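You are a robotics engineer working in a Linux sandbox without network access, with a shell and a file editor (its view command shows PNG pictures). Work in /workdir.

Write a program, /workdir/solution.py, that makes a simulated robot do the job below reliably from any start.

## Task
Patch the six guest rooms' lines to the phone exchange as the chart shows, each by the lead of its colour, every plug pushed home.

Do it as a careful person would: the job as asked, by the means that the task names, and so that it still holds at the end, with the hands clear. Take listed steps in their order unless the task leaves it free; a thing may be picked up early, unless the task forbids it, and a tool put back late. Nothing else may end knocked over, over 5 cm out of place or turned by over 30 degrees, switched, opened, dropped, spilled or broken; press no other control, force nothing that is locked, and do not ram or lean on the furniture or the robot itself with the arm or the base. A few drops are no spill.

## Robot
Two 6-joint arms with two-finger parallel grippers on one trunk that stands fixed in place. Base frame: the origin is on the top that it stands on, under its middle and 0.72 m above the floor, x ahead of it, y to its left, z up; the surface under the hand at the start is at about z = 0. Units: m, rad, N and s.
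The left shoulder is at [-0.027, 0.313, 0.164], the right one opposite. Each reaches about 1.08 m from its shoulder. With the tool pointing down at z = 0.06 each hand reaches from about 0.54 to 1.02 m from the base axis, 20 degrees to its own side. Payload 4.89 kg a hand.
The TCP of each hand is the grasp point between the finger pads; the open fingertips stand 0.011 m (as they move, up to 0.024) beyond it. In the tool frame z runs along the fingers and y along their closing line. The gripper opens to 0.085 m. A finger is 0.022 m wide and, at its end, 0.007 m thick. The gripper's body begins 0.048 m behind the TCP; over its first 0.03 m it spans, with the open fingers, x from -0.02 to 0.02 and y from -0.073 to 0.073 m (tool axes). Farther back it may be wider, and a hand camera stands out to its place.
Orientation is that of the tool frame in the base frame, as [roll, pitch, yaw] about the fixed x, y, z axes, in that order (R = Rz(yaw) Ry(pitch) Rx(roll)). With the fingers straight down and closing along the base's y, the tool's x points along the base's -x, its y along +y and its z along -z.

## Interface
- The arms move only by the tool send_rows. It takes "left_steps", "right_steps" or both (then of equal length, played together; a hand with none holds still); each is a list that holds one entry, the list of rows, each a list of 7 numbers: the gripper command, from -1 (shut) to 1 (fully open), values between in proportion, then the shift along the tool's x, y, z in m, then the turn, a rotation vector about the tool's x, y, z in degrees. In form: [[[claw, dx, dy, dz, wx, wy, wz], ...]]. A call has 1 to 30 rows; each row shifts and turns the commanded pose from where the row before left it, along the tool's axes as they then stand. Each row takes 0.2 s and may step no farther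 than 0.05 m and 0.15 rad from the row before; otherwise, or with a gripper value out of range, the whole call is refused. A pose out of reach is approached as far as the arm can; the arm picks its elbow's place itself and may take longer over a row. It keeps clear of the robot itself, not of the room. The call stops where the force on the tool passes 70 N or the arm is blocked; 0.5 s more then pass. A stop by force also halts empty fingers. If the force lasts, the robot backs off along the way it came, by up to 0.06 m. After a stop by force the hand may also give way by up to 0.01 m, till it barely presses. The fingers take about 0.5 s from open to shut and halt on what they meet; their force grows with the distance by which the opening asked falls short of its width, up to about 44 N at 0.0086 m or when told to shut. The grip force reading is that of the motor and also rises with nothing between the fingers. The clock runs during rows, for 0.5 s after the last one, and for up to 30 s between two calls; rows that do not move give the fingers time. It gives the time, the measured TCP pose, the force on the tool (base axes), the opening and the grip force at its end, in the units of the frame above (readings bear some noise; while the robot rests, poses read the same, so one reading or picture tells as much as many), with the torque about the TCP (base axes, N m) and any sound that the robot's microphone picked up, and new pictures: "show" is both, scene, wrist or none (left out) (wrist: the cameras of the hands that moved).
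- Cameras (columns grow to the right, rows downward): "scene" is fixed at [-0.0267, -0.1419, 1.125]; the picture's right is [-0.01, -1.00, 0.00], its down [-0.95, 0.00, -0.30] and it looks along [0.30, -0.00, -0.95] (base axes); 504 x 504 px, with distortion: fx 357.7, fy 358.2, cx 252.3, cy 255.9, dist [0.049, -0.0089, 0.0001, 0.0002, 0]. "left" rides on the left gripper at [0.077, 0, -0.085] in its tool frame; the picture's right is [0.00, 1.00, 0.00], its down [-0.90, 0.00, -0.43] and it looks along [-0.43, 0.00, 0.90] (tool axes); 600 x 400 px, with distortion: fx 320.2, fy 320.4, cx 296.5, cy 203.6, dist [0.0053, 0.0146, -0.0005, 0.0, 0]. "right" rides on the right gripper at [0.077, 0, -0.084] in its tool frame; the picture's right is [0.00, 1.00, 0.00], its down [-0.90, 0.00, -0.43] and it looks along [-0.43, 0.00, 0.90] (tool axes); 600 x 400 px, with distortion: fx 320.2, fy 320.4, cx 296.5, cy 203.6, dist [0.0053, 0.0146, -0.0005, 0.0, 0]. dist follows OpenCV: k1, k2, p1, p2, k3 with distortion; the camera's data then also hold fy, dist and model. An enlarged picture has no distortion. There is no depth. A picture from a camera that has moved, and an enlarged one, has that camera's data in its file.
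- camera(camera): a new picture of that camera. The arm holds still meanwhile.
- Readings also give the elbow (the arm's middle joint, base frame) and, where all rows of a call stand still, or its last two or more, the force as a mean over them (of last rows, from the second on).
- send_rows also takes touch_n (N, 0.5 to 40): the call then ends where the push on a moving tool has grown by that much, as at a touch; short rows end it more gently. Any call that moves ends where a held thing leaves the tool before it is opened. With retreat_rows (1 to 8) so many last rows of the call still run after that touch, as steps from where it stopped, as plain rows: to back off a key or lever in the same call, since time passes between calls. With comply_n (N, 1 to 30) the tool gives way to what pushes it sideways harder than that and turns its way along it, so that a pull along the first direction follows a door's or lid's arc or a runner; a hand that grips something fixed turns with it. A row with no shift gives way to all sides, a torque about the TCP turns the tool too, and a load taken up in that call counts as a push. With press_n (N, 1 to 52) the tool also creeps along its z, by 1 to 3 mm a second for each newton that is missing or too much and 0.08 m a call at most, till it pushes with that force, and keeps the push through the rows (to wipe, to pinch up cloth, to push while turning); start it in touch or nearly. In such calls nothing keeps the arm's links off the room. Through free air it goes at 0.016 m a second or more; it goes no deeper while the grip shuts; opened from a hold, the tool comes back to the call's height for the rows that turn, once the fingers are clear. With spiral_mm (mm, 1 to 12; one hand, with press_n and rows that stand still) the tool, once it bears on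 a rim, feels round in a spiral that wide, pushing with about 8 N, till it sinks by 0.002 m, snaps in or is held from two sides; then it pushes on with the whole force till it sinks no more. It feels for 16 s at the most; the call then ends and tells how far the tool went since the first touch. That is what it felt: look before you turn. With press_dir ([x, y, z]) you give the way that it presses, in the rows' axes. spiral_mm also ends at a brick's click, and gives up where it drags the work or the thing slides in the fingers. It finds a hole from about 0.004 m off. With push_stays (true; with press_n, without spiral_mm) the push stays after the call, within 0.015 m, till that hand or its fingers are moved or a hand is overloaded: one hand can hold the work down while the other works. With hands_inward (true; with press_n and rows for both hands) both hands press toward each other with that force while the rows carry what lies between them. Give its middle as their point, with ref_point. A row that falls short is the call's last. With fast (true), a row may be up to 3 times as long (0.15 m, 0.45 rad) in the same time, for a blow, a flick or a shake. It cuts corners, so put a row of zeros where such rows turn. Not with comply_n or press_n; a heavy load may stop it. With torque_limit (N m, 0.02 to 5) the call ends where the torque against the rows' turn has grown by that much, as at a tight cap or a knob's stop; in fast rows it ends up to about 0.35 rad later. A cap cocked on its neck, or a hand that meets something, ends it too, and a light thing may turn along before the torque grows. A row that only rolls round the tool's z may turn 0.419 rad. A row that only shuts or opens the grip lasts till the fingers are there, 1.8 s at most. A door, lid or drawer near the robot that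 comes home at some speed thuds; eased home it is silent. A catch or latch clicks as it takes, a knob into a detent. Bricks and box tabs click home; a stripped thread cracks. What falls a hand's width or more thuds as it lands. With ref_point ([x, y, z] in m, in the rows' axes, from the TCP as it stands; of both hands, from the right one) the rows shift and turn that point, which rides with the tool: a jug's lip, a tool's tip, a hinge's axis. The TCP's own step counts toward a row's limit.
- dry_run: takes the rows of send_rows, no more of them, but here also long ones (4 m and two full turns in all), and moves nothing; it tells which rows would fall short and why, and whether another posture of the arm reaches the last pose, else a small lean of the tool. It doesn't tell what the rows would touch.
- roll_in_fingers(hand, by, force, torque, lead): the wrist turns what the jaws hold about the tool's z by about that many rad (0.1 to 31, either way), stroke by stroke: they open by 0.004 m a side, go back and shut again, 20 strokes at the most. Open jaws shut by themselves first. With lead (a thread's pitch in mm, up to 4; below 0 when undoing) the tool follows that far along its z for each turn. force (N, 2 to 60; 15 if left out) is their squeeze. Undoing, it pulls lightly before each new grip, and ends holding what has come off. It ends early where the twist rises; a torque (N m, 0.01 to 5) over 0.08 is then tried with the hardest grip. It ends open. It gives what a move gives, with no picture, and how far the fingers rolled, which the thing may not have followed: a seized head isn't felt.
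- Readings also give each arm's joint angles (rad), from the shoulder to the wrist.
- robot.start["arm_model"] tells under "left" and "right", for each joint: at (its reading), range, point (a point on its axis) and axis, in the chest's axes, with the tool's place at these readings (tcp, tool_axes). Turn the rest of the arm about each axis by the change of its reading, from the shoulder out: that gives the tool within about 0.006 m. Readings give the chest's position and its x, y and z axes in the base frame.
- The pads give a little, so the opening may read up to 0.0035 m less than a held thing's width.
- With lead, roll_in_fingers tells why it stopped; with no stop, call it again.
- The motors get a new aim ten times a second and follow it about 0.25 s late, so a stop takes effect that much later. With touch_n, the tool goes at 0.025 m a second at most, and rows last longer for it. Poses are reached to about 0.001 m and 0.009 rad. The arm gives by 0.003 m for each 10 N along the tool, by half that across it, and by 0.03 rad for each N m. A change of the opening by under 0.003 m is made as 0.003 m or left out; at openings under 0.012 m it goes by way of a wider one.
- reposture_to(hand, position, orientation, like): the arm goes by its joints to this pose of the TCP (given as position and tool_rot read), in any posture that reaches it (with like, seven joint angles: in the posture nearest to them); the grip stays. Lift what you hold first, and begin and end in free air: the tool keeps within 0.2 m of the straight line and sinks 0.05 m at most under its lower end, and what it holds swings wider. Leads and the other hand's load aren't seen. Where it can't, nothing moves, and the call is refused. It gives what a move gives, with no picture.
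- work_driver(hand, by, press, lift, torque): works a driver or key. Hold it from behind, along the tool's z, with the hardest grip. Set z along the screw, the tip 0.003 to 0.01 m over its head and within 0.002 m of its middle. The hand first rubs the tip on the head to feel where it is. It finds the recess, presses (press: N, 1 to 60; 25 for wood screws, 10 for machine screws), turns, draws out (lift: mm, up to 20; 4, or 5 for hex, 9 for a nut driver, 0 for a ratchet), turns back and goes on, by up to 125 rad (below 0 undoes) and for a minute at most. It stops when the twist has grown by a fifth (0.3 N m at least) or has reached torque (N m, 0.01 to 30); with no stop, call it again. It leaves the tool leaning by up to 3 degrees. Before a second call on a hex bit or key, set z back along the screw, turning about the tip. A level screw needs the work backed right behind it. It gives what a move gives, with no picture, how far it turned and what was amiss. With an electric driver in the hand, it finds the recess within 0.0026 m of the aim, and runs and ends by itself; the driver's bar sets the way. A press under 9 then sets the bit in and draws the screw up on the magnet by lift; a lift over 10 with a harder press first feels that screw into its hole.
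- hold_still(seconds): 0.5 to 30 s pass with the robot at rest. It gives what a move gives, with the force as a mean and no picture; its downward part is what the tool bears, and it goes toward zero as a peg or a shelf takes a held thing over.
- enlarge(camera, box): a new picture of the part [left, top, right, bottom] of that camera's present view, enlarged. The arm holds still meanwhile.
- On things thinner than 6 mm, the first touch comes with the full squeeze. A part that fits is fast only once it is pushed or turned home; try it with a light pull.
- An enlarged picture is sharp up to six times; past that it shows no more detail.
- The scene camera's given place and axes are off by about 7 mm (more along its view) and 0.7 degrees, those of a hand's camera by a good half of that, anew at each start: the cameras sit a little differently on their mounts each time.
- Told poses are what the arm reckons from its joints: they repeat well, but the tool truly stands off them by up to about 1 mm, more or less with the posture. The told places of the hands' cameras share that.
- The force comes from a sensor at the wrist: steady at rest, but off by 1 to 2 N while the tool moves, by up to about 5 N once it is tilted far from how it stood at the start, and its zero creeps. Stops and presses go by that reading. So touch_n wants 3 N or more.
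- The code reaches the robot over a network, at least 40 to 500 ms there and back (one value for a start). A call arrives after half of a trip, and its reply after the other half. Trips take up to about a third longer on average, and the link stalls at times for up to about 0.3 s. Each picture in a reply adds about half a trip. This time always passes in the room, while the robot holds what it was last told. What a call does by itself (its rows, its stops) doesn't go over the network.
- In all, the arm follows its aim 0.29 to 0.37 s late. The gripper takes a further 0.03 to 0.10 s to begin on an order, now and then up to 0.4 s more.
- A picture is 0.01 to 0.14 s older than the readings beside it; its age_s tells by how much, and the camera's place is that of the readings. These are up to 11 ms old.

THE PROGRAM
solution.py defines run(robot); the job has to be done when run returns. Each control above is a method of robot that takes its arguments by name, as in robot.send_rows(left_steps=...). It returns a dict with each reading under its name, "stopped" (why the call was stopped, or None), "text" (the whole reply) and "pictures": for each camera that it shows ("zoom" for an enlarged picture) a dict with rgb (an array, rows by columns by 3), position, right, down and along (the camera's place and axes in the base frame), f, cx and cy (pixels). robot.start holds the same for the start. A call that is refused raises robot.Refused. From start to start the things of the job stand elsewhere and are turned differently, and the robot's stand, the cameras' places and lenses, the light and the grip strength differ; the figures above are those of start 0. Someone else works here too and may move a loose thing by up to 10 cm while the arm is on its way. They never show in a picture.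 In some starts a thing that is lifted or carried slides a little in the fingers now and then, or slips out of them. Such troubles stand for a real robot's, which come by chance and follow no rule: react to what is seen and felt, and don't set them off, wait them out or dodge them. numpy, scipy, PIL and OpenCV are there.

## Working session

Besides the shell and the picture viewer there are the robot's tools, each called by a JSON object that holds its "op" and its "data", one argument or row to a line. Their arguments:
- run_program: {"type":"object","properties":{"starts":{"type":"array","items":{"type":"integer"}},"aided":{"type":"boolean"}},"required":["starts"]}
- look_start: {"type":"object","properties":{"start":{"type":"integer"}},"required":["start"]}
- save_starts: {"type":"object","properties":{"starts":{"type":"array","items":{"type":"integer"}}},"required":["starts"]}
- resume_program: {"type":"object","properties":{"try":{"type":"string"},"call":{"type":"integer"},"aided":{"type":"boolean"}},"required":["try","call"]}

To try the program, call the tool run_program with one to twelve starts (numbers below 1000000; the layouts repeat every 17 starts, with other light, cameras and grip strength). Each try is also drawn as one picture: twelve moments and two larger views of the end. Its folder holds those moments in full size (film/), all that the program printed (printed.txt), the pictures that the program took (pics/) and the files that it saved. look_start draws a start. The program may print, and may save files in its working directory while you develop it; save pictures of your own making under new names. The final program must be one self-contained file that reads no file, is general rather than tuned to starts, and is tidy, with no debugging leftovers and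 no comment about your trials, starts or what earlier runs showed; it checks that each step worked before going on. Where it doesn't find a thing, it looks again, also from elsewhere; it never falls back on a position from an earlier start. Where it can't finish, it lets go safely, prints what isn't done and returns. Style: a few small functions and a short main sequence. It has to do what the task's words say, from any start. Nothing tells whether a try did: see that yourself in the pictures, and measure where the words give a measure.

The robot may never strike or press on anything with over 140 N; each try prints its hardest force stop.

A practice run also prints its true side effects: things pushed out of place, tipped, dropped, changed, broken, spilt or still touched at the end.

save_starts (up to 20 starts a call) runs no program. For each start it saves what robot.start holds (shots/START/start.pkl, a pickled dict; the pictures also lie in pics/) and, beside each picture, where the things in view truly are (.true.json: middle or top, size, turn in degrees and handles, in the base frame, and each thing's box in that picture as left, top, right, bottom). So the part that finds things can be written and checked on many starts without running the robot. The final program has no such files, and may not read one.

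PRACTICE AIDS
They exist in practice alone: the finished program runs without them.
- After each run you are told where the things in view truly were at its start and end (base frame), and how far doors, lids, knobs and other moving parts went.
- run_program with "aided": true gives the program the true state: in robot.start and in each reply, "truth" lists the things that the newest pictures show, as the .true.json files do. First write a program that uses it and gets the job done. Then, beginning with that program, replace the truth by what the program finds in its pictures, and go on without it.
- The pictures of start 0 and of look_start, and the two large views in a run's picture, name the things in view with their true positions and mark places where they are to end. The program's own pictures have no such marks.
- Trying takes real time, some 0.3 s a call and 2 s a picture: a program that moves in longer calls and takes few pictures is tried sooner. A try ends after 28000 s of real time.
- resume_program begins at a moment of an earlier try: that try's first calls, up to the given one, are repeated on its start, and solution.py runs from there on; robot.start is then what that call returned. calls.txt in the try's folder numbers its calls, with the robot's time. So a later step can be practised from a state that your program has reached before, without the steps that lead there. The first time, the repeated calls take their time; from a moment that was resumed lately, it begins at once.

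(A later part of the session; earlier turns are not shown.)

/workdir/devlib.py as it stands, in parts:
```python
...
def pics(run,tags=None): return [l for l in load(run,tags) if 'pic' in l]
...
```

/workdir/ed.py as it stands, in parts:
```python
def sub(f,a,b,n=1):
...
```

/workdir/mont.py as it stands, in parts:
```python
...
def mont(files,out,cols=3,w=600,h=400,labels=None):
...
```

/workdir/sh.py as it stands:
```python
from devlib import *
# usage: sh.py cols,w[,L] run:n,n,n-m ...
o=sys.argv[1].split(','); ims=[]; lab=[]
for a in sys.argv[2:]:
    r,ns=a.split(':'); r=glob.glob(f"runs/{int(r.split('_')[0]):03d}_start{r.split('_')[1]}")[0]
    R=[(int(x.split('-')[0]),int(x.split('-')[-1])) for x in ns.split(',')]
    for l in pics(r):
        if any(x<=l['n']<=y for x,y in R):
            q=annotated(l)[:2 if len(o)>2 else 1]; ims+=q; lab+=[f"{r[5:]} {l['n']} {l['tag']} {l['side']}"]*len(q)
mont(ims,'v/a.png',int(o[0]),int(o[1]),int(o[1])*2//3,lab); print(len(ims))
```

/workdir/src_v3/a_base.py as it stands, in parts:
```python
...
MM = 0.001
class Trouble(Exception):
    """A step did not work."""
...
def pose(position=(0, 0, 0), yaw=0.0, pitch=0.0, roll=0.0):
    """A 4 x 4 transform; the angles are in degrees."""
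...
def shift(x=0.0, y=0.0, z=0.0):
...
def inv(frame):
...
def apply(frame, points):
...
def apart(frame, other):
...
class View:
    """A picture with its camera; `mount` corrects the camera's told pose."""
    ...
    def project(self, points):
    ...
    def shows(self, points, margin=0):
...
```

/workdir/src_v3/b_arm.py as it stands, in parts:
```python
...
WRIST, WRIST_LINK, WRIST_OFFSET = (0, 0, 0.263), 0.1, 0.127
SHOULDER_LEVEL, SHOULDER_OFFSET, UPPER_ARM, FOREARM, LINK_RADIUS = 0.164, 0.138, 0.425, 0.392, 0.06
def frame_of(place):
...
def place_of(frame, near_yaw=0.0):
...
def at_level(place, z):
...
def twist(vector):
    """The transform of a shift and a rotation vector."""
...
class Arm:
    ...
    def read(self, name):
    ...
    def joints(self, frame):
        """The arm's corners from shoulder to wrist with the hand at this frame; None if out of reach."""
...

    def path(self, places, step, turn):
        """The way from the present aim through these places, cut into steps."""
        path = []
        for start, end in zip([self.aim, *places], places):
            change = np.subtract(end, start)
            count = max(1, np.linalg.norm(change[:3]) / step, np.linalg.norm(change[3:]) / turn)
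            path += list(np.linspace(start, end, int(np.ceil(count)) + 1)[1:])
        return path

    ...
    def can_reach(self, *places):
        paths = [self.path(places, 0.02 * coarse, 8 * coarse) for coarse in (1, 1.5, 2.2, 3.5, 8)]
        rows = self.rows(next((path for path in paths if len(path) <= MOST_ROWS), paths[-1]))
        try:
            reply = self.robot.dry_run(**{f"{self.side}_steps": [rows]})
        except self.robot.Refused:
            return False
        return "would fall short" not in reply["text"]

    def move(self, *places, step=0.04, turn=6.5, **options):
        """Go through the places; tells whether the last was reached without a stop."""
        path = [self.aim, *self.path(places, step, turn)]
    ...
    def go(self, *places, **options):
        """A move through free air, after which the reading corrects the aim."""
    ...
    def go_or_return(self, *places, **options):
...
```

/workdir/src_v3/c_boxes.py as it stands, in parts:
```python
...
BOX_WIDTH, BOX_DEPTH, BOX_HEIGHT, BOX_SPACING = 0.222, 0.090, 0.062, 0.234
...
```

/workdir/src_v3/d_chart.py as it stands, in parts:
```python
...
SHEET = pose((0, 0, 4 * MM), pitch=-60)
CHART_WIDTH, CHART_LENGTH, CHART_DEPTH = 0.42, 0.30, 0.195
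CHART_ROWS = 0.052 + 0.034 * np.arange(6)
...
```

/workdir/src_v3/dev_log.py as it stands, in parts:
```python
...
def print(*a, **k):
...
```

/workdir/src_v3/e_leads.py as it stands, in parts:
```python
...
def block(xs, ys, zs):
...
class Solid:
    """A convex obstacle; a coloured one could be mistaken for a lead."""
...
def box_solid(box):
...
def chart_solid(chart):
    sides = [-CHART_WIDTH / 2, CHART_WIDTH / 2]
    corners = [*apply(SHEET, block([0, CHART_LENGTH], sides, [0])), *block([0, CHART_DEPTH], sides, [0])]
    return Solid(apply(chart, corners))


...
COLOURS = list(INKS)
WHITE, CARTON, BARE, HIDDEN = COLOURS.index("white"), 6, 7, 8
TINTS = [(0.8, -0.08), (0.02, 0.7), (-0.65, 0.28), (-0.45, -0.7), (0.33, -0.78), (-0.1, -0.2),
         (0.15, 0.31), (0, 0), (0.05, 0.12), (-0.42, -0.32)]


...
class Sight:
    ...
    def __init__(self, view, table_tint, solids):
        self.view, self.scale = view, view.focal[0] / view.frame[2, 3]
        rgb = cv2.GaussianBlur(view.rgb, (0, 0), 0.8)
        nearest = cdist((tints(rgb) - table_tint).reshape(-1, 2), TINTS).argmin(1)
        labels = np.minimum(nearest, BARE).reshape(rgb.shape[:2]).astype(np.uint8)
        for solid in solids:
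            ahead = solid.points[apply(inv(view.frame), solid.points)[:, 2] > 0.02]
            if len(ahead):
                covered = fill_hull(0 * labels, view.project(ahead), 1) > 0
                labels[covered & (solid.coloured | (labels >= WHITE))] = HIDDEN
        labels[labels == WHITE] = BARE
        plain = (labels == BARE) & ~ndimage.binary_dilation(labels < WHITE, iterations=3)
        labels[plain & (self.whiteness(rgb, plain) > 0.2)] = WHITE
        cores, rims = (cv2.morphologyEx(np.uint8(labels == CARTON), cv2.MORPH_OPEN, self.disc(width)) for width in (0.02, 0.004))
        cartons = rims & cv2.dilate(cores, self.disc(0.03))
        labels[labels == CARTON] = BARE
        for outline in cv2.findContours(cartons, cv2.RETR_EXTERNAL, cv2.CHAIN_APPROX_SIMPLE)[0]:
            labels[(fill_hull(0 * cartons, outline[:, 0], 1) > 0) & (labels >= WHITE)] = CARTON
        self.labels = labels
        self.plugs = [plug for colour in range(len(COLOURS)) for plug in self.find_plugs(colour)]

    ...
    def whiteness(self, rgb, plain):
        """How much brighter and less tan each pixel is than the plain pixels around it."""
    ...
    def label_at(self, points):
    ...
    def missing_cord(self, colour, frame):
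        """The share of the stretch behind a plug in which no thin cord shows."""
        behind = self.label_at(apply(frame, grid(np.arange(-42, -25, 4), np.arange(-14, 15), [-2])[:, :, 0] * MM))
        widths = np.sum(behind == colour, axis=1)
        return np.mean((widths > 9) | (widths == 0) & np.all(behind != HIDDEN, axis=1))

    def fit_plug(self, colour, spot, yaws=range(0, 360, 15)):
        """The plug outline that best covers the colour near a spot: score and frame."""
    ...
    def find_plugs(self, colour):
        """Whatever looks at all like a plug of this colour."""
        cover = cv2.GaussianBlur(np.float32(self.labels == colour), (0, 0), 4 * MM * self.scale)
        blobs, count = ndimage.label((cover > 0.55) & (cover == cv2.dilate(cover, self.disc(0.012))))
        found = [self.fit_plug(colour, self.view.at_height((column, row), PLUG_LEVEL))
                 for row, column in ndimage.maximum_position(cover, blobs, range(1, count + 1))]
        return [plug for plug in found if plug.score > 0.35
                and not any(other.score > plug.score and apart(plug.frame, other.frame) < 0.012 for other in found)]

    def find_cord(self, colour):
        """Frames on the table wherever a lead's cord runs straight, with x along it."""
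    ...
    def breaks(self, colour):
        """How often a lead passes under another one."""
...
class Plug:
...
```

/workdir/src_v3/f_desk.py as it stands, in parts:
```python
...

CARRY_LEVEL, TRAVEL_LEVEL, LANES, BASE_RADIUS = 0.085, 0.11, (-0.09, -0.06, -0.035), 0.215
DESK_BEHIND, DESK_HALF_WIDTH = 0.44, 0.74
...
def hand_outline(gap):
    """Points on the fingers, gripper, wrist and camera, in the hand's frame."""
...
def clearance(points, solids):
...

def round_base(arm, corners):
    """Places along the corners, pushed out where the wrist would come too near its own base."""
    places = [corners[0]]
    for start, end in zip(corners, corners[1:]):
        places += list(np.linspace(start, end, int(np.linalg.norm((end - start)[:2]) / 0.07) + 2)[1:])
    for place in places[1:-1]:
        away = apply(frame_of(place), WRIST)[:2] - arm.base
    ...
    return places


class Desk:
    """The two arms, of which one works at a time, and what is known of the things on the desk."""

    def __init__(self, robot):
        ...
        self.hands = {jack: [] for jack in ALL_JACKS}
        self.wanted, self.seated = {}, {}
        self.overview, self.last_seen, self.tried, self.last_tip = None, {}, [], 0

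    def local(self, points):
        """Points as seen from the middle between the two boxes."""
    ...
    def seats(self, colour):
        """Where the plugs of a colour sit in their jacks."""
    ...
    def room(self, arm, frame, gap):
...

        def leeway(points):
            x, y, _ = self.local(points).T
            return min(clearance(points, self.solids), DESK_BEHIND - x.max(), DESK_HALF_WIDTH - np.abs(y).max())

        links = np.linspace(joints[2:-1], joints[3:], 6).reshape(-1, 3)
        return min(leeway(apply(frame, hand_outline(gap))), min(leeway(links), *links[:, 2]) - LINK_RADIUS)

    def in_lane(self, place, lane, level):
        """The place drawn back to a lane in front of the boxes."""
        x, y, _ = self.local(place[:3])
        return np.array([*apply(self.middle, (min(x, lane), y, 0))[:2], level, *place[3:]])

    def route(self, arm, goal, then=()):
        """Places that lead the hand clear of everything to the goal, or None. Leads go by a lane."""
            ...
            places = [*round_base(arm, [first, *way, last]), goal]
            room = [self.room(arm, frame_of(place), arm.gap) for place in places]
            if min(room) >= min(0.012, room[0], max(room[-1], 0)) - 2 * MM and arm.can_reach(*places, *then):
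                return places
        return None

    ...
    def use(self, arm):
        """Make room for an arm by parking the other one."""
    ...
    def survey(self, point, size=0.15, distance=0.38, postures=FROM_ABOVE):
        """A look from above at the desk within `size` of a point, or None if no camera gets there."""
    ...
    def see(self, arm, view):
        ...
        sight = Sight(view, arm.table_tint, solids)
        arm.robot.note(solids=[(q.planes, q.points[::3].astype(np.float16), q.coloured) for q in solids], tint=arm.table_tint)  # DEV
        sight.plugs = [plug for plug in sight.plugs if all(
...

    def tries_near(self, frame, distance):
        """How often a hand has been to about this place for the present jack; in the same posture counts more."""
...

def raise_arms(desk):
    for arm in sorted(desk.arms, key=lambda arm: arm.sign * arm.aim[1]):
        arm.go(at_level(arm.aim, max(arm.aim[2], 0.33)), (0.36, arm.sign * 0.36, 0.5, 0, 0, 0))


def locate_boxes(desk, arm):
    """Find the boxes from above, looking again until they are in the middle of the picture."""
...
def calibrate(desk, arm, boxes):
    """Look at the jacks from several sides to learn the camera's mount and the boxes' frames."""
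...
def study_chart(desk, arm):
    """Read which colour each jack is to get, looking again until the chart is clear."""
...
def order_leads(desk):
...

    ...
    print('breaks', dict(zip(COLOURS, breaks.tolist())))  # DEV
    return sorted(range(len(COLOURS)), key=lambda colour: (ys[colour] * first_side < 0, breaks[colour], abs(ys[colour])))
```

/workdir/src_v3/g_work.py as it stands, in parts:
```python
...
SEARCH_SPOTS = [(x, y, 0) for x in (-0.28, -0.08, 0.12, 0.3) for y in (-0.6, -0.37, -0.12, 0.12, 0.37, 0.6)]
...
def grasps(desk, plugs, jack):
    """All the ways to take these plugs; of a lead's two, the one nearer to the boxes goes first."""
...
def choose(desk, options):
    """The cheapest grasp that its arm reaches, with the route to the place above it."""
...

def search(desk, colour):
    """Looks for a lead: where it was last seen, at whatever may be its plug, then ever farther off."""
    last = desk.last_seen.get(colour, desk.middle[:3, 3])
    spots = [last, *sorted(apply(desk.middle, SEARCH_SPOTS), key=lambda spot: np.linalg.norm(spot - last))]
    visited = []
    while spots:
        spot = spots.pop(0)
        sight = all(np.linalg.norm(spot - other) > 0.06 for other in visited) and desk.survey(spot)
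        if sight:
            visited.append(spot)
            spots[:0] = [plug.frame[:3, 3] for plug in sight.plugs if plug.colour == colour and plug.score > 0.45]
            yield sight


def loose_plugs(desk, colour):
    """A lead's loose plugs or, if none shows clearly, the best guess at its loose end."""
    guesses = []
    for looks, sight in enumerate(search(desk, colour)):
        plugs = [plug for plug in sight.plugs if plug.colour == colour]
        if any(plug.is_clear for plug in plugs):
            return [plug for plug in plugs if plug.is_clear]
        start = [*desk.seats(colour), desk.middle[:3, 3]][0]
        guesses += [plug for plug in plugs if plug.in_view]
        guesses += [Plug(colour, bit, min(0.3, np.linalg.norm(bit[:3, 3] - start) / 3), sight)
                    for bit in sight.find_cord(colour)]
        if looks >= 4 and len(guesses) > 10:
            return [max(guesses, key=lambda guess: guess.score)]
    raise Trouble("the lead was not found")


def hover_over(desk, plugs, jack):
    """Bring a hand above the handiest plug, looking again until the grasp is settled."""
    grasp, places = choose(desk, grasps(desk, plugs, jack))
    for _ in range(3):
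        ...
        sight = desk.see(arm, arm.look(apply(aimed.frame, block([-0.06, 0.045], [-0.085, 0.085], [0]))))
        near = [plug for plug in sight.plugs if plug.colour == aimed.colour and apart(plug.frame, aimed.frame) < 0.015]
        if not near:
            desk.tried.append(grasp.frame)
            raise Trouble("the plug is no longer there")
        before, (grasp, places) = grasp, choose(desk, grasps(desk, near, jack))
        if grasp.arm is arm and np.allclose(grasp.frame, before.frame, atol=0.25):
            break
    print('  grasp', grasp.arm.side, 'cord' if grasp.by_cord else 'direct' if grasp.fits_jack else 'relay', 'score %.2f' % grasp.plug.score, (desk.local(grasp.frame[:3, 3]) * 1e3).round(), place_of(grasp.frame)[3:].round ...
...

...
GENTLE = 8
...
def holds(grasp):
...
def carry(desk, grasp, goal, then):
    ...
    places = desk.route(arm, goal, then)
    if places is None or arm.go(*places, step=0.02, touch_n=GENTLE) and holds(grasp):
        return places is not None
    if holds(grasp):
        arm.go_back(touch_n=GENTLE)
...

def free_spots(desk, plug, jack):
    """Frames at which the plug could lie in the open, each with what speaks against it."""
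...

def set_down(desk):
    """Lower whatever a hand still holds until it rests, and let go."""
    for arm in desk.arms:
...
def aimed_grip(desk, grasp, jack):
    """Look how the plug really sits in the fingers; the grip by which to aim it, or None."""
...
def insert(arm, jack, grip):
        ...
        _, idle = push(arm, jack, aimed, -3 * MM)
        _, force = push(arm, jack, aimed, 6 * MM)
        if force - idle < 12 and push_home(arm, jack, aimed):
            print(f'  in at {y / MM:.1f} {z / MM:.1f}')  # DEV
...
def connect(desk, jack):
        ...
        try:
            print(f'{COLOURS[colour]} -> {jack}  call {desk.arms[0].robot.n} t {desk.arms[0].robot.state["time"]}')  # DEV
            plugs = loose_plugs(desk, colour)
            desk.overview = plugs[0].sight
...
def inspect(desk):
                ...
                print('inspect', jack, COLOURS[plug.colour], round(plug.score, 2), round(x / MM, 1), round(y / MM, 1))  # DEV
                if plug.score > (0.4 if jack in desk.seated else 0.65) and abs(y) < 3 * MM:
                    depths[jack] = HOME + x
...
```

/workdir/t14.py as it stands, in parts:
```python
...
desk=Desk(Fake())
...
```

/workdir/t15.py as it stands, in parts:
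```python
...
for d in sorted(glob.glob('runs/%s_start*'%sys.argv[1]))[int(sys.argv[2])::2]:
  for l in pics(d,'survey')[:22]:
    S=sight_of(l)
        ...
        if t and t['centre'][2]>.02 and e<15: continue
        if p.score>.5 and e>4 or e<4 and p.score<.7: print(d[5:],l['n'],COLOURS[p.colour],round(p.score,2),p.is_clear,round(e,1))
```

View /workdir/v/a.png

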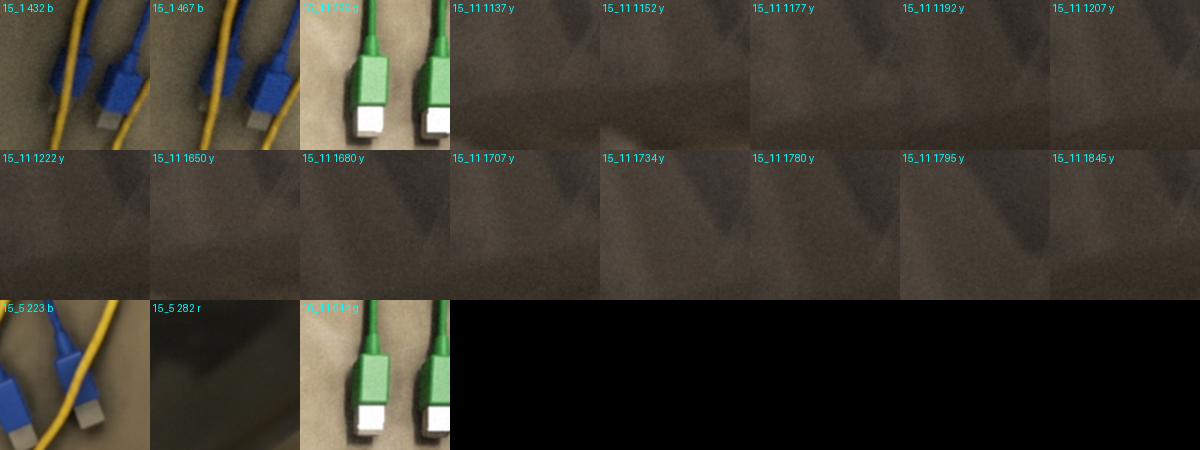

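```bash
cd /workdir && cat > /tmp/e.py <<'E'
from ed import sub
e,f,g='src/e_leads.py','src/f_desk.py','src/g_work.py'
sub(e,'''WHITE, CARTON, BARE, HIDDEN = COLOURS.index("white"), 6, 7, 8
TINTS = [(0.8, -0.08), (0.02, 0.7), (-0.65, 0.28), (-0.45, -0.7), (0.33, -0.78), (-0.1, -0.2),
         (0.15, 0.31), (0, 0), (0.05, 0.12), (-0.42, -0.32)]
''','''RED, YELLOW, GREEN, BLUE, PURPLE, WHITE, CARTON, BARE, HIDDEN = range(9)
TINTS = {(0.8, -0.08): RED, (0.48, -0.16): RED, (0.02, 0.7): YELLOW, (-0.65, 0.28): GREEN, (-0.45, 0.08): GREEN,
         (-0.45, -0.7): BLUE, (0.33, -0.78): PURPLE, (0.25, -0.55): PURPLE, (0.15, 0.31): CARTON,
         (0, 0): BARE, (0.05, 0.12): BARE, (-0.1, -0.2): BARE, (-0.42, -0.32): BARE}
''')
sub(e,'''TINTS).argmin(1)
        labels = np.minimum(nearest, BARE).reshape(rgb.shape[:2]).astype(np.uint8)''','''list(TINTS)).argmin(1)
        labels = np.uint8(list(TINTS.values()))[nearest].reshape(rgb.shape[:2])''')
sub(e,'''        labels[labels == WHITE] = BARE
''','')
sub(e,'''        labels[plain & (self.whiteness(rgb, plain) > 0.2)] = WHITE
''','''        whiteness = self.whiteness(rgb, plain) * plain
        bright = whiteness > np.where(rgb[..., 2] > 235, 0.2, 0.36)
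        labels[ndimage.binary_propagation(bright, mask=whiteness > 0.2)] = WHITE
''')
sub(e,'''        return [plug for plug in found if plug.score > 0.35
''','''        found += [self.fit_plug(colour, apply(plug.frame, (0, side * 0.02, 0))) for plug in found for side in (1, -1)
                  if plug.score > 0.5 and self.label_at(apply(plug.frame, (0, side * 0.016, 0))) == colour]
        return [plug for plug in found if plug.score > 0.35
''')
sub(f,'''LANES, BASE_RADIUS = 0.085, 0.11, (-0.09, -0.06, -0.035), 0.215''','''LANES = 0.085, 0.11, (-0.09, -0.06, -0.035)
LEAST_HAND_RADIUS, LEAST_WRIST_RADIUS = 0.13, 0.29''')
s=open(f).read(); a=s.index('def round_base'); b=s.index('class Desk')
open(f,'w').write(s[:a]+'''def off_base(arm, place):
    """The place with the hand leant and drawn away from its own arm's base; None if it is far enough."""
    frame = frame_of(place)
    radius = np.linalg.norm(place[:2] - arm.base)
    out = np.array([*(place[:2] - arm.base), 0]) / radius
    push = max(0, LEAST_HAND_RADIUS - radius)
    lean = np.arcsin(max(-1, (LEAST_WRIST_RADIUS - radius - push) / WRIST[2])) - np.arcsin(frame[:3, 2] @ out)
    frame = twist([0, 0, 0, *np.cross((0, 0, lean), out)]) @ frame
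    return np.array([*(place[:3] + push * out), *place_of(frame, place[3])[3:]]) if lean > 0 else None


def round_base(arm, corners):
    """The way through the corners, bent where the hand would come too near its own arm's base."""
    places = [corners[0]]
    for start, end in zip(corners, corners[1:]):
        steps = np.linspace(start, end, int(np.linalg.norm((end - start)[:2]) / 0.035) + 2)[1:]
        *between, last = [off_base(arm, place) for place in steps]
        places += [place for place in between if place is not None] + [end if last is None else last]
    return [*places[:-1], corners[-1]]


'''+s[b:])
sub(f,'''        def leeway(points):
            x, y, _ = self.local(points).T
            return min(clearance(points, self.solids), DESK_BEHIND - x.max(), DESK_HALF_WIDTH - np.abs(y).max())

        links = np.linspace(joints[2:-1], joints[3:], 6).reshape(-1, 3)
        return min(leeway(apply(frame, hand_outline(gap))), min(leeway(links), *links[:, 2]) - LINK_RADIUS)
''','''        def leeway(points):
            x, y, _ = self.local(points).T
            return min(clearance(points, self.solids), DESK_BEHIND - x.max(), DESK_HALF_WIDTH - np.abs(y).max())

        links = np.linspace(joints[2:-1], joints[3:], 6).reshape(-1, 3)
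        return min(leeway(apply(frame, hand_outline(gap))), min(leeway(links), *links[:, 2]) - LINK_RADIUS)

    def over_boxes(self, points):
        """Which of the points lie over the boxes or the plugs in them, or behind them."""
        x, y, _ = self.local(points).T
        return (x > -0.055) & (np.abs(y) < BOX_SPACING + 0.01)
''')
sub(f,'''arm.gap) for place in places]
''','''arm.gap) for place in arm.path(places, 0.025, 15, first)]
''')
sub('src/b_arm.py','''    def path(self, places, step, turn):
        """The way from the present aim through these places, cut into steps."""
        path = []
        for start, end in zip([self.aim, *places], places):''','''    def path(self, places, step, turn, first=None):
        """The way from the present aim or a first place through these places, cut into steps."""
        path = []
        for start, end in zip([self.aim if first is None else first, *places], places):''')
sub(f,'''        self.wanted, self.seated = {}, {}''','''        self.wanted, self.seated, self.draped = {}, {}, set()''')
sub(f,'''    raise_arms(desk)
    calibrate(desk, left, locate_boxes(desk, left))
    study_chart(desk, left)
    desk.use(left)
''','''    raise_arms(desk)
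    desk.use(left)
    calibrate(desk, left, locate_boxes(desk, left))
    study_chart(desk, left)
''')
sub(f,'''(ys[colour] * first_side < 0, breaks[colour]''','''(ys[colour] * first_side < 0, abs(ys[colour]) > BOX_SPACING, breaks[colour]''')
s=open(g).read(); a=s.index('def search'); b=s.index('def hover_over')
open(g,'w').write(s[:a]+'''def search(desk, colour):
    """Looks for a lead: where it was last seen, at what may be its plug or cord, and ever farther off."""
    last = desk.last_seen.get(colour, desk.middle[:3, 3])
    hints = [(last, 1), *((spot, 0) for spot in apply(desk.middle, SEARCH_SPOTS))]
    hints += [(seat - (0.07, 0, 0), 0.15) for seat in desk.seats(colour)]
    visited = []
    while hints:
        hints.sort(key=lambda hint: hint[1] - np.linalg.norm(hint[0] - last))
        spot, _ = hints.pop()
        if desk.local(spot)[0] > DESK_BEHIND - 0.08 or any(np.linalg.norm(spot - other) < 0.1 for other in visited):
            continue
        visited.append(spot)
        if sight := desk.survey(spot):
            cord = list(sight.find_cord(colour))
            hints += [(plug.frame[:3, 3], 0.3) for plug in sight.plugs if plug.colour == colour and plug.score > 0.4]
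            hints += [(bit[:3, 3], 0.1) for bit in cord if not sight.view.shows(bit[:3, 3], margin=40)]
            yield sight, cord


def loose_plugs(desk, colour):
    """A lead's loose plugs or, if none shows clearly, the best guess at its loose end."""
    guesses, start = [], [*desk.seats(colour), desk.middle[:3, 3]][0]
    for looks, (sight, cord) in enumerate(search(desk, colour)):
        plugs = [plug for plug in sight.plugs if plug.colour == colour and plug.in_view]
        if any(plug.is_clear and desk.tries_near(plug.frame, 0.015) < 3.5 for plug in plugs):
            return [plug for plug in plugs if plug.is_clear]
        guesses += plugs + [Plug(colour, bit, min(0.3, np.linalg.norm(bit[:3, 3] - start) / 3), sight) for bit in cord]
        if looks >= 6 and len(guesses) > 10:
            return [max(guesses, key=lambda guess: guess.score - 0.07 * desk.tries_near(guess.frame, 0.03))]
    raise Trouble("the lead was not found")


'''+s[b:])
sub(g,'''        near = [plug for plug in sight.plugs if plug.colour == aimed.colour and apart(plug.frame, aimed.frame) < 0.015]
        if not near:
            desk.tried.append(grasp.frame)
            raise Trouble("the plug is no longer there")
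        before, (grasp, places) = grasp, choose(desk, grasps(desk, near, jack))
''','''        near = [plug for plug in sight.plugs if plug.colour == aimed.colour and apart(plug.frame, aimed.frame) < 0.015]
        if not near:
            raise Trouble("the plug is no longer there")
        if not any(plug.is_clear for plug in near):
            break
        before, (grasp, places) = grasp, choose(desk, grasps(desk, near, jack))
''')
sub(g,'''    if places is None or arm.go(*places, step=0.02, touch_n=GENTLE) and holds(grasp):
        return places is not None
''','''    if places is None:
        return False
    way = np.array(arm.path(places, 0.02, 90))[:, :3]
    if np.any(desk.over_boxes(way) & (np.linalg.norm(way - goal[:3], axis=1) > 0.05)):
        desk.draped.add(grasp.plug.colour)
    if arm.go(*places, step=0.02, touch_n=GENTLE) and holds(grasp):
        return True
''')
sub(g,'''def free_spots(''','''def draw_clear(desk, arm, seat):
    """Raise the slack between a seated plug and the held one, and let it down well in front of the boxes."""
    start = arm.aim
    for lane, length in ((-0.16, 0.36), (-0.11, 0.36), (-0.11, 0.3), (-0.07, 0.3)):
        low = desk.in_lane(start, lane, CARRY_LEVEL)
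        high = at_level(low, seat[2] + np.sqrt(max(0.01, length ** 2 - np.sum((low[:2] - seat[:2]) ** 2))))
        places = round_base(arm, [start, high, low, start])
        if arm.can_reach(*places):
            print('  draw', lane, length, high[2].round(2))  # DEV
            arm.go_or_return(*places, step=0.02, touch_n=GENTLE)
            return


def free_spots(''')
sub(g,'''        return False
    grip = aimed_grip(desk, grasp, jack)
''','''        return False
    for seat in desk.seats(grasp.plug.colour) if grasp.plug.colour in desk.draped else []:
        draw_clear(desk, arm, seat)
    grip = aimed_grip(desk, grasp, jack)
''')
sub(g,'''        _, force = push(arm, jack, aimed, 6 * MM)
''','''        if arm.read("finger_gap") < 12.5 * MM:
            break
        _, force = push(arm, jack, aimed, 6 * MM)
''')
sub(g,'''        try:
            print(f'{COL''','''        plugs = []
        try:
            print(f'{COL''')
sub(g,'''            set_down(desk)
    return False''','''            desk.tried += [plug.frame for plug in plugs]
            set_down(desk)
    return False''')
sub(g,'''(0.4 if jack in desk.seated else 0.65) and abs(y) < 3 * MM''','''(0.15 if jack in desk.seated else 0.65) and abs(y) < 5 * MM''')
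E
PYTHONPATH=. python3 /tmp/e.py && sh mk.sh && python3 t14.py | tail -n 3; sed -i "s/for l in pics(d,'survey')\[:22\]/for l in pics(d,('survey','hover'))[:44]/; s/if p.score>.5 and e>4 or e<4 and p.score<.7/if p.score>.45 and e>4 or e<4 and p.score<.7 and p.in_view/" t15.py; (python3 t15.py 016 0 > o0.txt & python3 t15.py 016 1 > o1.txt; wait); cat o0.txt o1.txt | awk '{printf "%s | ", $0} NR%3==0{print ""}' | sed 's/016_start//g';  python3 sh.py 4,390,L 16_12:296,299,761 16_11:711,614,752
```

```text
0.18 [-60. 360.   7.] 25.567395452389256
0.2 [ -0. 390.   7.] 33.014259479820204
0.2 [-100.  300.    7.] 10.602882329694033
10 214 green 0.5 False 13.5 | 10 363 white 0.46 False 1074.1 | 10 415 white 0.58 False 160.6 | 
10 442 white 0.49 False 302.2 | 10 468 white 0.54 False 17.6 | 10 532 white 0.49 False 19.9 | 
10 566 red 0.46 False 127.5 | 10 566 white 0.46 False 15.8 | 12 233 white 0.54 False 8.0 | 
12 238 yellow 0.49 False 68.1 | 12 238 yellow 0.69 True 1.3 | 12 244 yellow 0.5 False 81.9 | 
12 247 yellow 0.45 False 75.2 | 12 336 white 0.45 False 330.9 | 12 356 white 0.46 False 519.9 | 
12 491 white 0.5 False 488.2 | 12 498 white 0.47 False 431.4 | 12 498 white 0.48 False 460.8 | 
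12 498 white 0.48 False 407.6 | 12 498 white 0.6 True 378.3 | 12 498 white 0.56 False 350.8 | 
12 498 white 0.49 False 318.3 | 12 498 white 0.47 False 348.4 | 12 498 white 0.59 True 257.2 | 
12 498 white 0.51 False 287.8 | 12 498 white 0.58 True 248.0 | 12 498 white 0.48 False 274.5 | 
12 498 white 0.69 True 313.8 | 12 501 white 0.51 False 459.2 | 16 236 white 0.5 False 5.5 | 
16 236 white 0.54 False 1.9 | 16 250 white 0.45 False 1252.1 | 16 302 white 0.45 False 976.1 | 
16 351 white 0.5 False 820.3 | 16 419 white 0.45 False 106.4 | 11 394 yellow 0.69 True 0.7 | 
11 394 white 0.56 False 910.0 | 11 438 white 0.51 False 943.1 | 11 469 white 0.5 False 638.4 | 
11 536 white 0.5 False 730.6 | 11 708 white 0.48 False 133.9 | 11 720 white 0.46 False 131.8 | 
11 726 white 0.46 False 131.1 | 13 212 green 0.69 True 1.1 | 13 237 white 0.46 False 557.6 | 
13 282 blue 0.57 False 5.0 | 13 282 white 0.49 False 805.7 | 13 343 white 0.45 False 575.9 | 
13 391 green 0.7 True 0.6 | 13 488 white 0.5 False 19.0 | 13 556 white 0.52 False 325.4 | 
13 556 white 0.55 False 373.8 | 15 217 white 0.52 False 12.0 | 15 217 white 0.69 True 1.8 | 
15 345 white 0.45 False 3722.7 | 15 417 white 0.46 False 119.2 | 15 599 green 0.45 False 151.0 | 
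12
```

View /workdir/v/a.png

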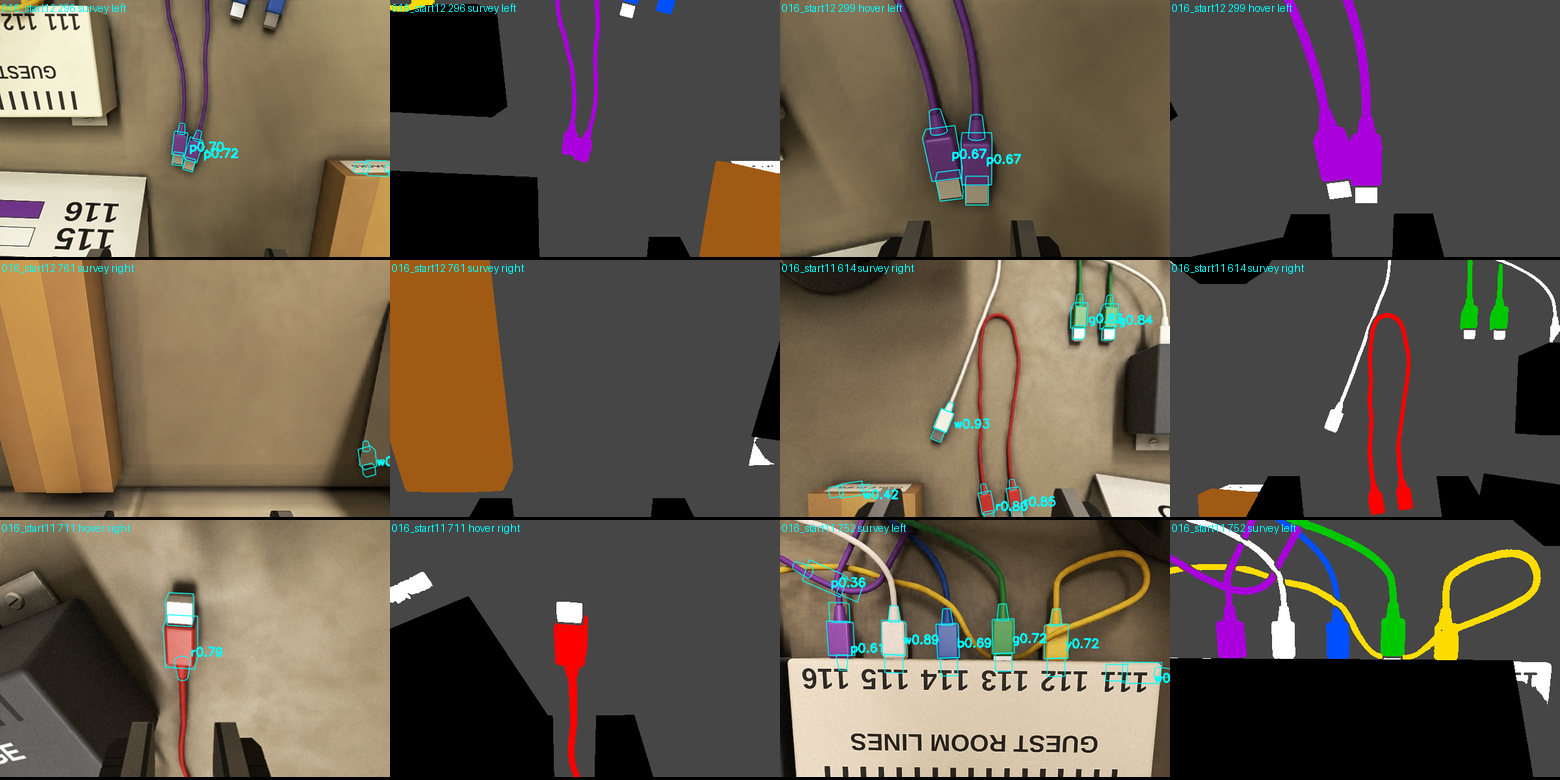

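```bash
cd /workdir && python3 sh.py 4,390,L 16_12:498,238 16_13:556 16_10:415 16_11:394 16_16:236
```

```text
12
```

View /workdir/v/a.png

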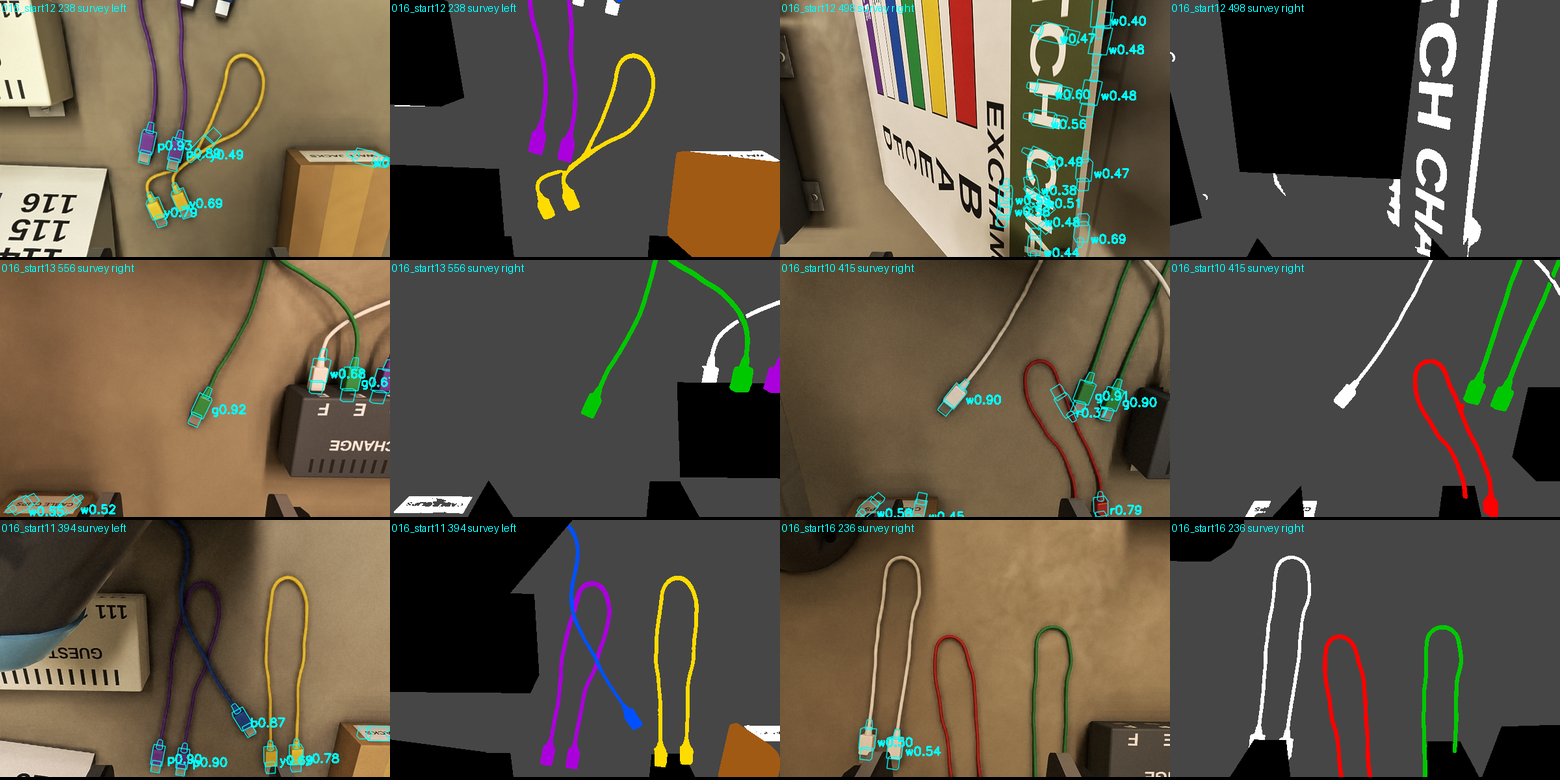

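```bash
cd /workdir && grep chart runs/016_start12/out.txt | cut -c1-70; python3 - <<'E'
from devlib import *
L=pics('016_start12')
m=re.search(r'chart \S+ \[ ?(\S+) +(\S+) *\] (\S+)',open('runs/016_start12/out.txt').read()); x,y,a=map(float,m.groups())
chart=pose((x,y,0),a)
ims=[];lab=[]
first=[l['n'] for l in L if l['tag']==''][:16]; print(first)
print({t['name'] for l in L[:20] for t in l['truth']})
for l in L:
    if l['n'] in (498,501,803,808,793) or l['n']==[n for n in first if n<60][-1]:
        v=View(l['pic'],l['mount']); im=v.rgb.astype(np.uint8)
        s=chart_solid(chart); P=s.points[apply(inv(v.frame),s.points)[:,2]>.02]
        for p in v.project(P): cv2.circle(im,tuple(np.clip(p,-999,9999).astype(int)),3,(0,255,255),-1)
        ims.append(im); lab.append(str(l['n'])); print(l['n'],v.frame[:3,3])
mont(ims,'v/a.png',3,520,346,lab)
E
```

```text
fits [0.82 0.71 0.81] chart 0.76 [0.4678 0.1964] -3.0000000000000004 {
[1, 2, 6, 8, 11, 15, 18, 21, 24, 27, 30, 33, 36, 132, 135, 138]
{'red phone plug', 'green phone plug', 'purple patch lead', 'red patch lead', 'green patch lead', 'white phone plug', 'yellow phone plug', 'white patch lead', 'blue patch lead', 'blue phone plug', 'yellow patch lead'}
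36 [0.26 0.15 0.4 ]
498 [0.61 0.12 0.36]
501 [ 0.51 -0.23  0.36]
793 [0.61 0.12 0.36]
803 [ 0.58 -0.07  0.36]
808 [0.59 0.03 0.37]
```

View /workdir/v/a.png

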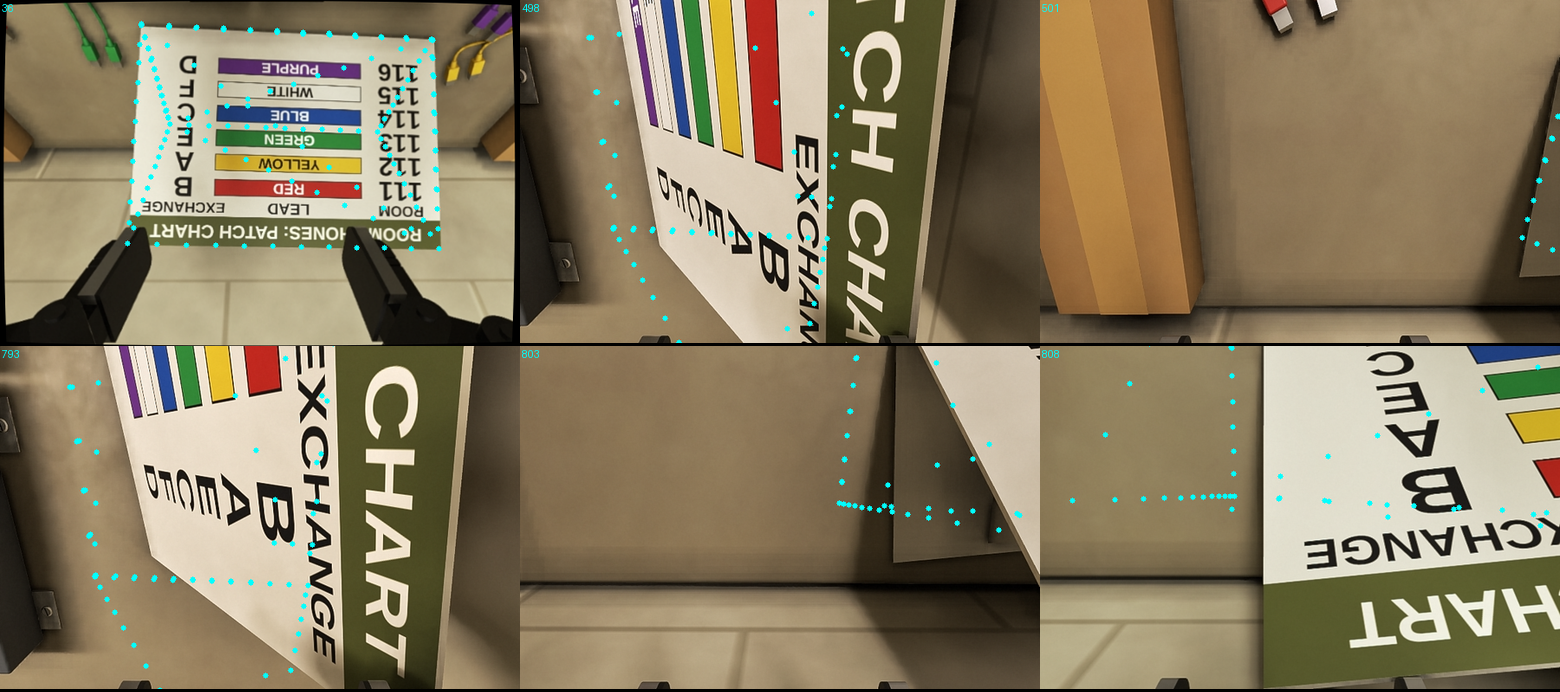

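```bash
cd /workdir && sed -n 489,502p runs/016_start12/calls.txt | tr '\n' ';'; python3 - <<'E'
from devlib import *
L=pics('016_start12')
m=re.search(r'chart \S+ \[ ?(\S+) +(\S+) *\] (\S+)',open('runs/016_start12/out.txt').read()); x,y,a=map(float,m.groups())
chart=pose((x,y,0),a); s=chart_solid(chart); print()
for p,q in zip(L,L[1:]):
    if 'hand' in p and p['side']==q['side'] and p['n']>30:
        A,B=place_of(p['hand']),place_of(q['hand'])
        d=[clearance(apply(frame_of(c),hand_outline(.06)),[s]) for c in np.linspace(A,B,40)]
        if min(d)<.02: print(p['n'],p['tag'],q['n'],q['tag'],A,B,np.round([d[0],min(d),d[-1]],3)*1e3)
ims=[];lab=[]
for l in L:
    if l['n'] in (233,238,296,320,465,494):
        v=View(l['pic'],l['mount']); im=v.rgb.astype(np.uint8)
        P=s.points[apply(inv(v.frame),s.points)[:,2]>.02]
        for p in v.project(P): cv2.circle(im,tuple(np.clip(p,-999,9999).astype(int)),3,(0,255,255),-1)
        ims.append(im); lab.append(str(l['n']))
mont(ims,'v/a.png',3,420,280,lab)
E
```

```text
489 773.9 s dry_run;490 776.2 s send_rows;491 776.5 s enlarge;492 778.1 s dry_run;493 781.1 s send_rows;494 781.4 s enlarge;495 782.7 s dry_run;496 789.8 s send_rows;497 792.0 s send_rows;498 792.4 s enlarge;499 795.3 s dry_run;500 800.0 s send_rows;501 800.5 s enlarge;502 801.9 s dry_run;
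494 survey 498 survey [ 0.41 -0.23  0.26 -0.21 -0.11 -0.09] [  0.61   0.04   0.26 -89.59   0.     0.21] [171.  -2.  25.]
498 survey 501 survey [  0.61   0.04   0.26 -89.59   0.     0.21] [ 0.59 -0.23  0.26  0.02  0.11  0.21] [ 25.  11. 138.]
761 survey 764 survey [ 0.59 -0.23  0.26  0.09 -0.23  0.21] [ 0.65 -0.01  0.26  0.09 -0.11  0.09] [138.  14.  30.]
764 survey 767 survey [ 0.65 -0.01  0.26  0.09 -0.11  0.09] [ 0.61  0.    0.26 90.1  -0.17 -0.02] [30. -2. 22.]
767 survey 770 survey [ 0.61  0.    0.26 90.1  -0.17 -0.02] [ 0.41  0.02  0.26  0.02  0.   -0.09] [ 22.  -2. 161.]
796 survey 800 hover [  0.61   0.04   0.26 -90.1   -0.29  -0.02] [  0.67  -0.08   0.09 102.94   0.11 -10.  ] [ 25. -25.  18.]
800 hover 803 survey [  0.67  -0.08   0.09 102.94   0.11 -10.  ] [ 0.66 -0.07  0.26  0.32  0.    0.09] [18. -6. 34.]
820 survey 837 survey [ 0.35  0.03  0.18 -0.32 15.01  0.21] [  0.61   0.04   0.26 -89.82   0.17  -0.32] [168.  -7.  25.]
```

View /workdir/v/a.png

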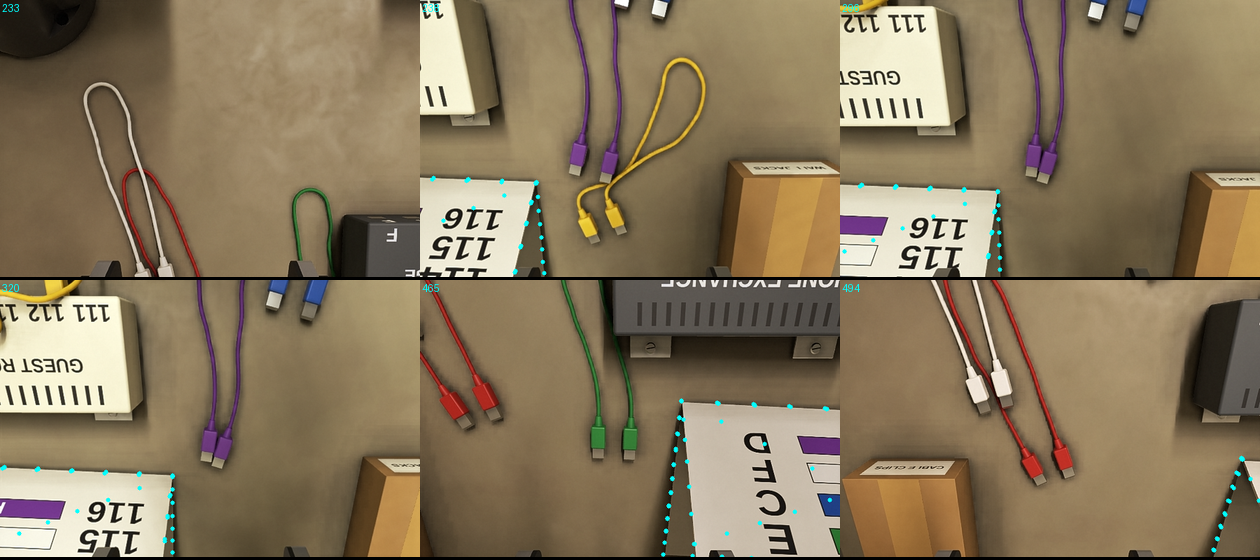

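```bash
cd /workdir && cat > /tmp/e.py <<'E'
from ed import sub
e,f,g='src/e_leads.py','src/f_desk.py','src/g_work.py'
sub(e,'''    sides = [-CHART_WIDTH / 2, CHART_WIDTH / 2]
    corners = [*apply(SHEET, block([0, CHART_LENGTH], sides, [0])), *block([0, CHART_DEPTH], sides, [0])]
    return Solid(apply(chart, corners))
''','''    """The chart with a margin above and the space behind it."""
    sides = [-CHART_WIDTH / 2 - 4 * MM, CHART_WIDTH / 2 + 4 * MM]
    sheet = apply(SHEET, block([-4 * MM, CHART_LENGTH + 0.02], sides, [0]))
    return Solid(apply(chart, [*sheet, *block([CHART_DEPTH], sides, [0, sheet[:, 2].max()])]))
''')
sub('src/d_chart.py','0.42, 0.30, 0.195','0.42, 0.30, 0.22')
sub(e,'''        bright = whiteness > np.where(rgb[..., 2] > 235, 0.2, 0.36)
''','''        blue = rgb[..., 2]
        bright = (whiteness > np.where(blue > 235, 0.2, 0.36)) & (blue > np.percentile(blue, 40))
''')
sub(e,'''        return np.mean((widths > 9) | (widths == 0) & np.all(behind != HIDDEN, axis=1))''','''        excused = np.any(behind == HIDDEN, axis=1) & (colour != WHITE)
        return np.mean((widths > 9) | (widths == 0) & ~excused)''')
sub(g,'''        if desk.local(spot)[0] > DESK_BEHIND - 0.08 or any(np.linalg.norm(spot - other) < 0.1 for other in visited):
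''','''        if (desk.local(spot)[0] > DESK_BEHIND - 0.08 or clearance(spot + (0, 0, 0.07), desk.solids) < 0
                or any(np.linalg.norm(spot - other) < 0.1 for other in visited)):
''')
sub(f,'q.points[::3].astype(np.float16)','np.unique(q.points.astype(np.float32), axis=0)[::1 if len(q.points) < 900 else 4]')
E
PYTHONPATH=. python3 /tmp/e.py && sh mk.sh && cat >> t14.py <<'E'
a=desk.arms[0]; a.gap=0; a.aim=np.array([.4,.52,.085,60,0,0])
for mx in (.305,.205):
    desk.middle=shift(mx,.15); desk.solids=[box_solid(desk.middle@shift(y=s*.117)) for s in (1,-1)]+[chart_solid(desk.middle@shift(.17))]
    t=time.time(); R=desk.route(a,np.array([mx-.031,.123,.085,0,0,0])); print(time.time()-t,len(R))
print(np.array(R)*[1e3,1e3,1e3,1,1,1]//1)
E
python3 t14.py | tail -n 22
```

```text
[[400. 520.  85.  60.   0.   0.]
 [305. 520.  85.  60.   4.   3.]
 [273. 520.  85.  60.   9.   6.]
 [241. 520.  85.  61.  15.   9.]
 [210. 520.  85.  62.  21.  11.]
 [178. 520.  85.  62.  28.  11.]
 [146. 520.  85.  62.  36.   8.]
 [122. 533.  85.  59.  37.  -1.]
 [142. 520.  85.  56.  37.   3.]
 [170. 488.  85.  54.  35.  13.]
 [189. 421.  85.  51.  25.  28.]
 [172. 354.  85.  43.  11.  35.]
 [143. 320.  85.  36.   3.  37.]
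 [123. 306.  85.  29.  -1.  37.]
 [114. 288.  85.  24.  -2.  34.]
 [114. 255.  85.  19.  -1.  26.]
 [114. 222.  85.  15.   0.  18.]
 [114. 189.  85.  10.   0.  11.]
 [114. 156.  85.   5.   0.   4.]
 [114. 123.  85.   0.   0.   0.]
 [174. 123.  85.   0.   0.   0.]
 [174. 123.  85.   0.   0.   0.]]
```

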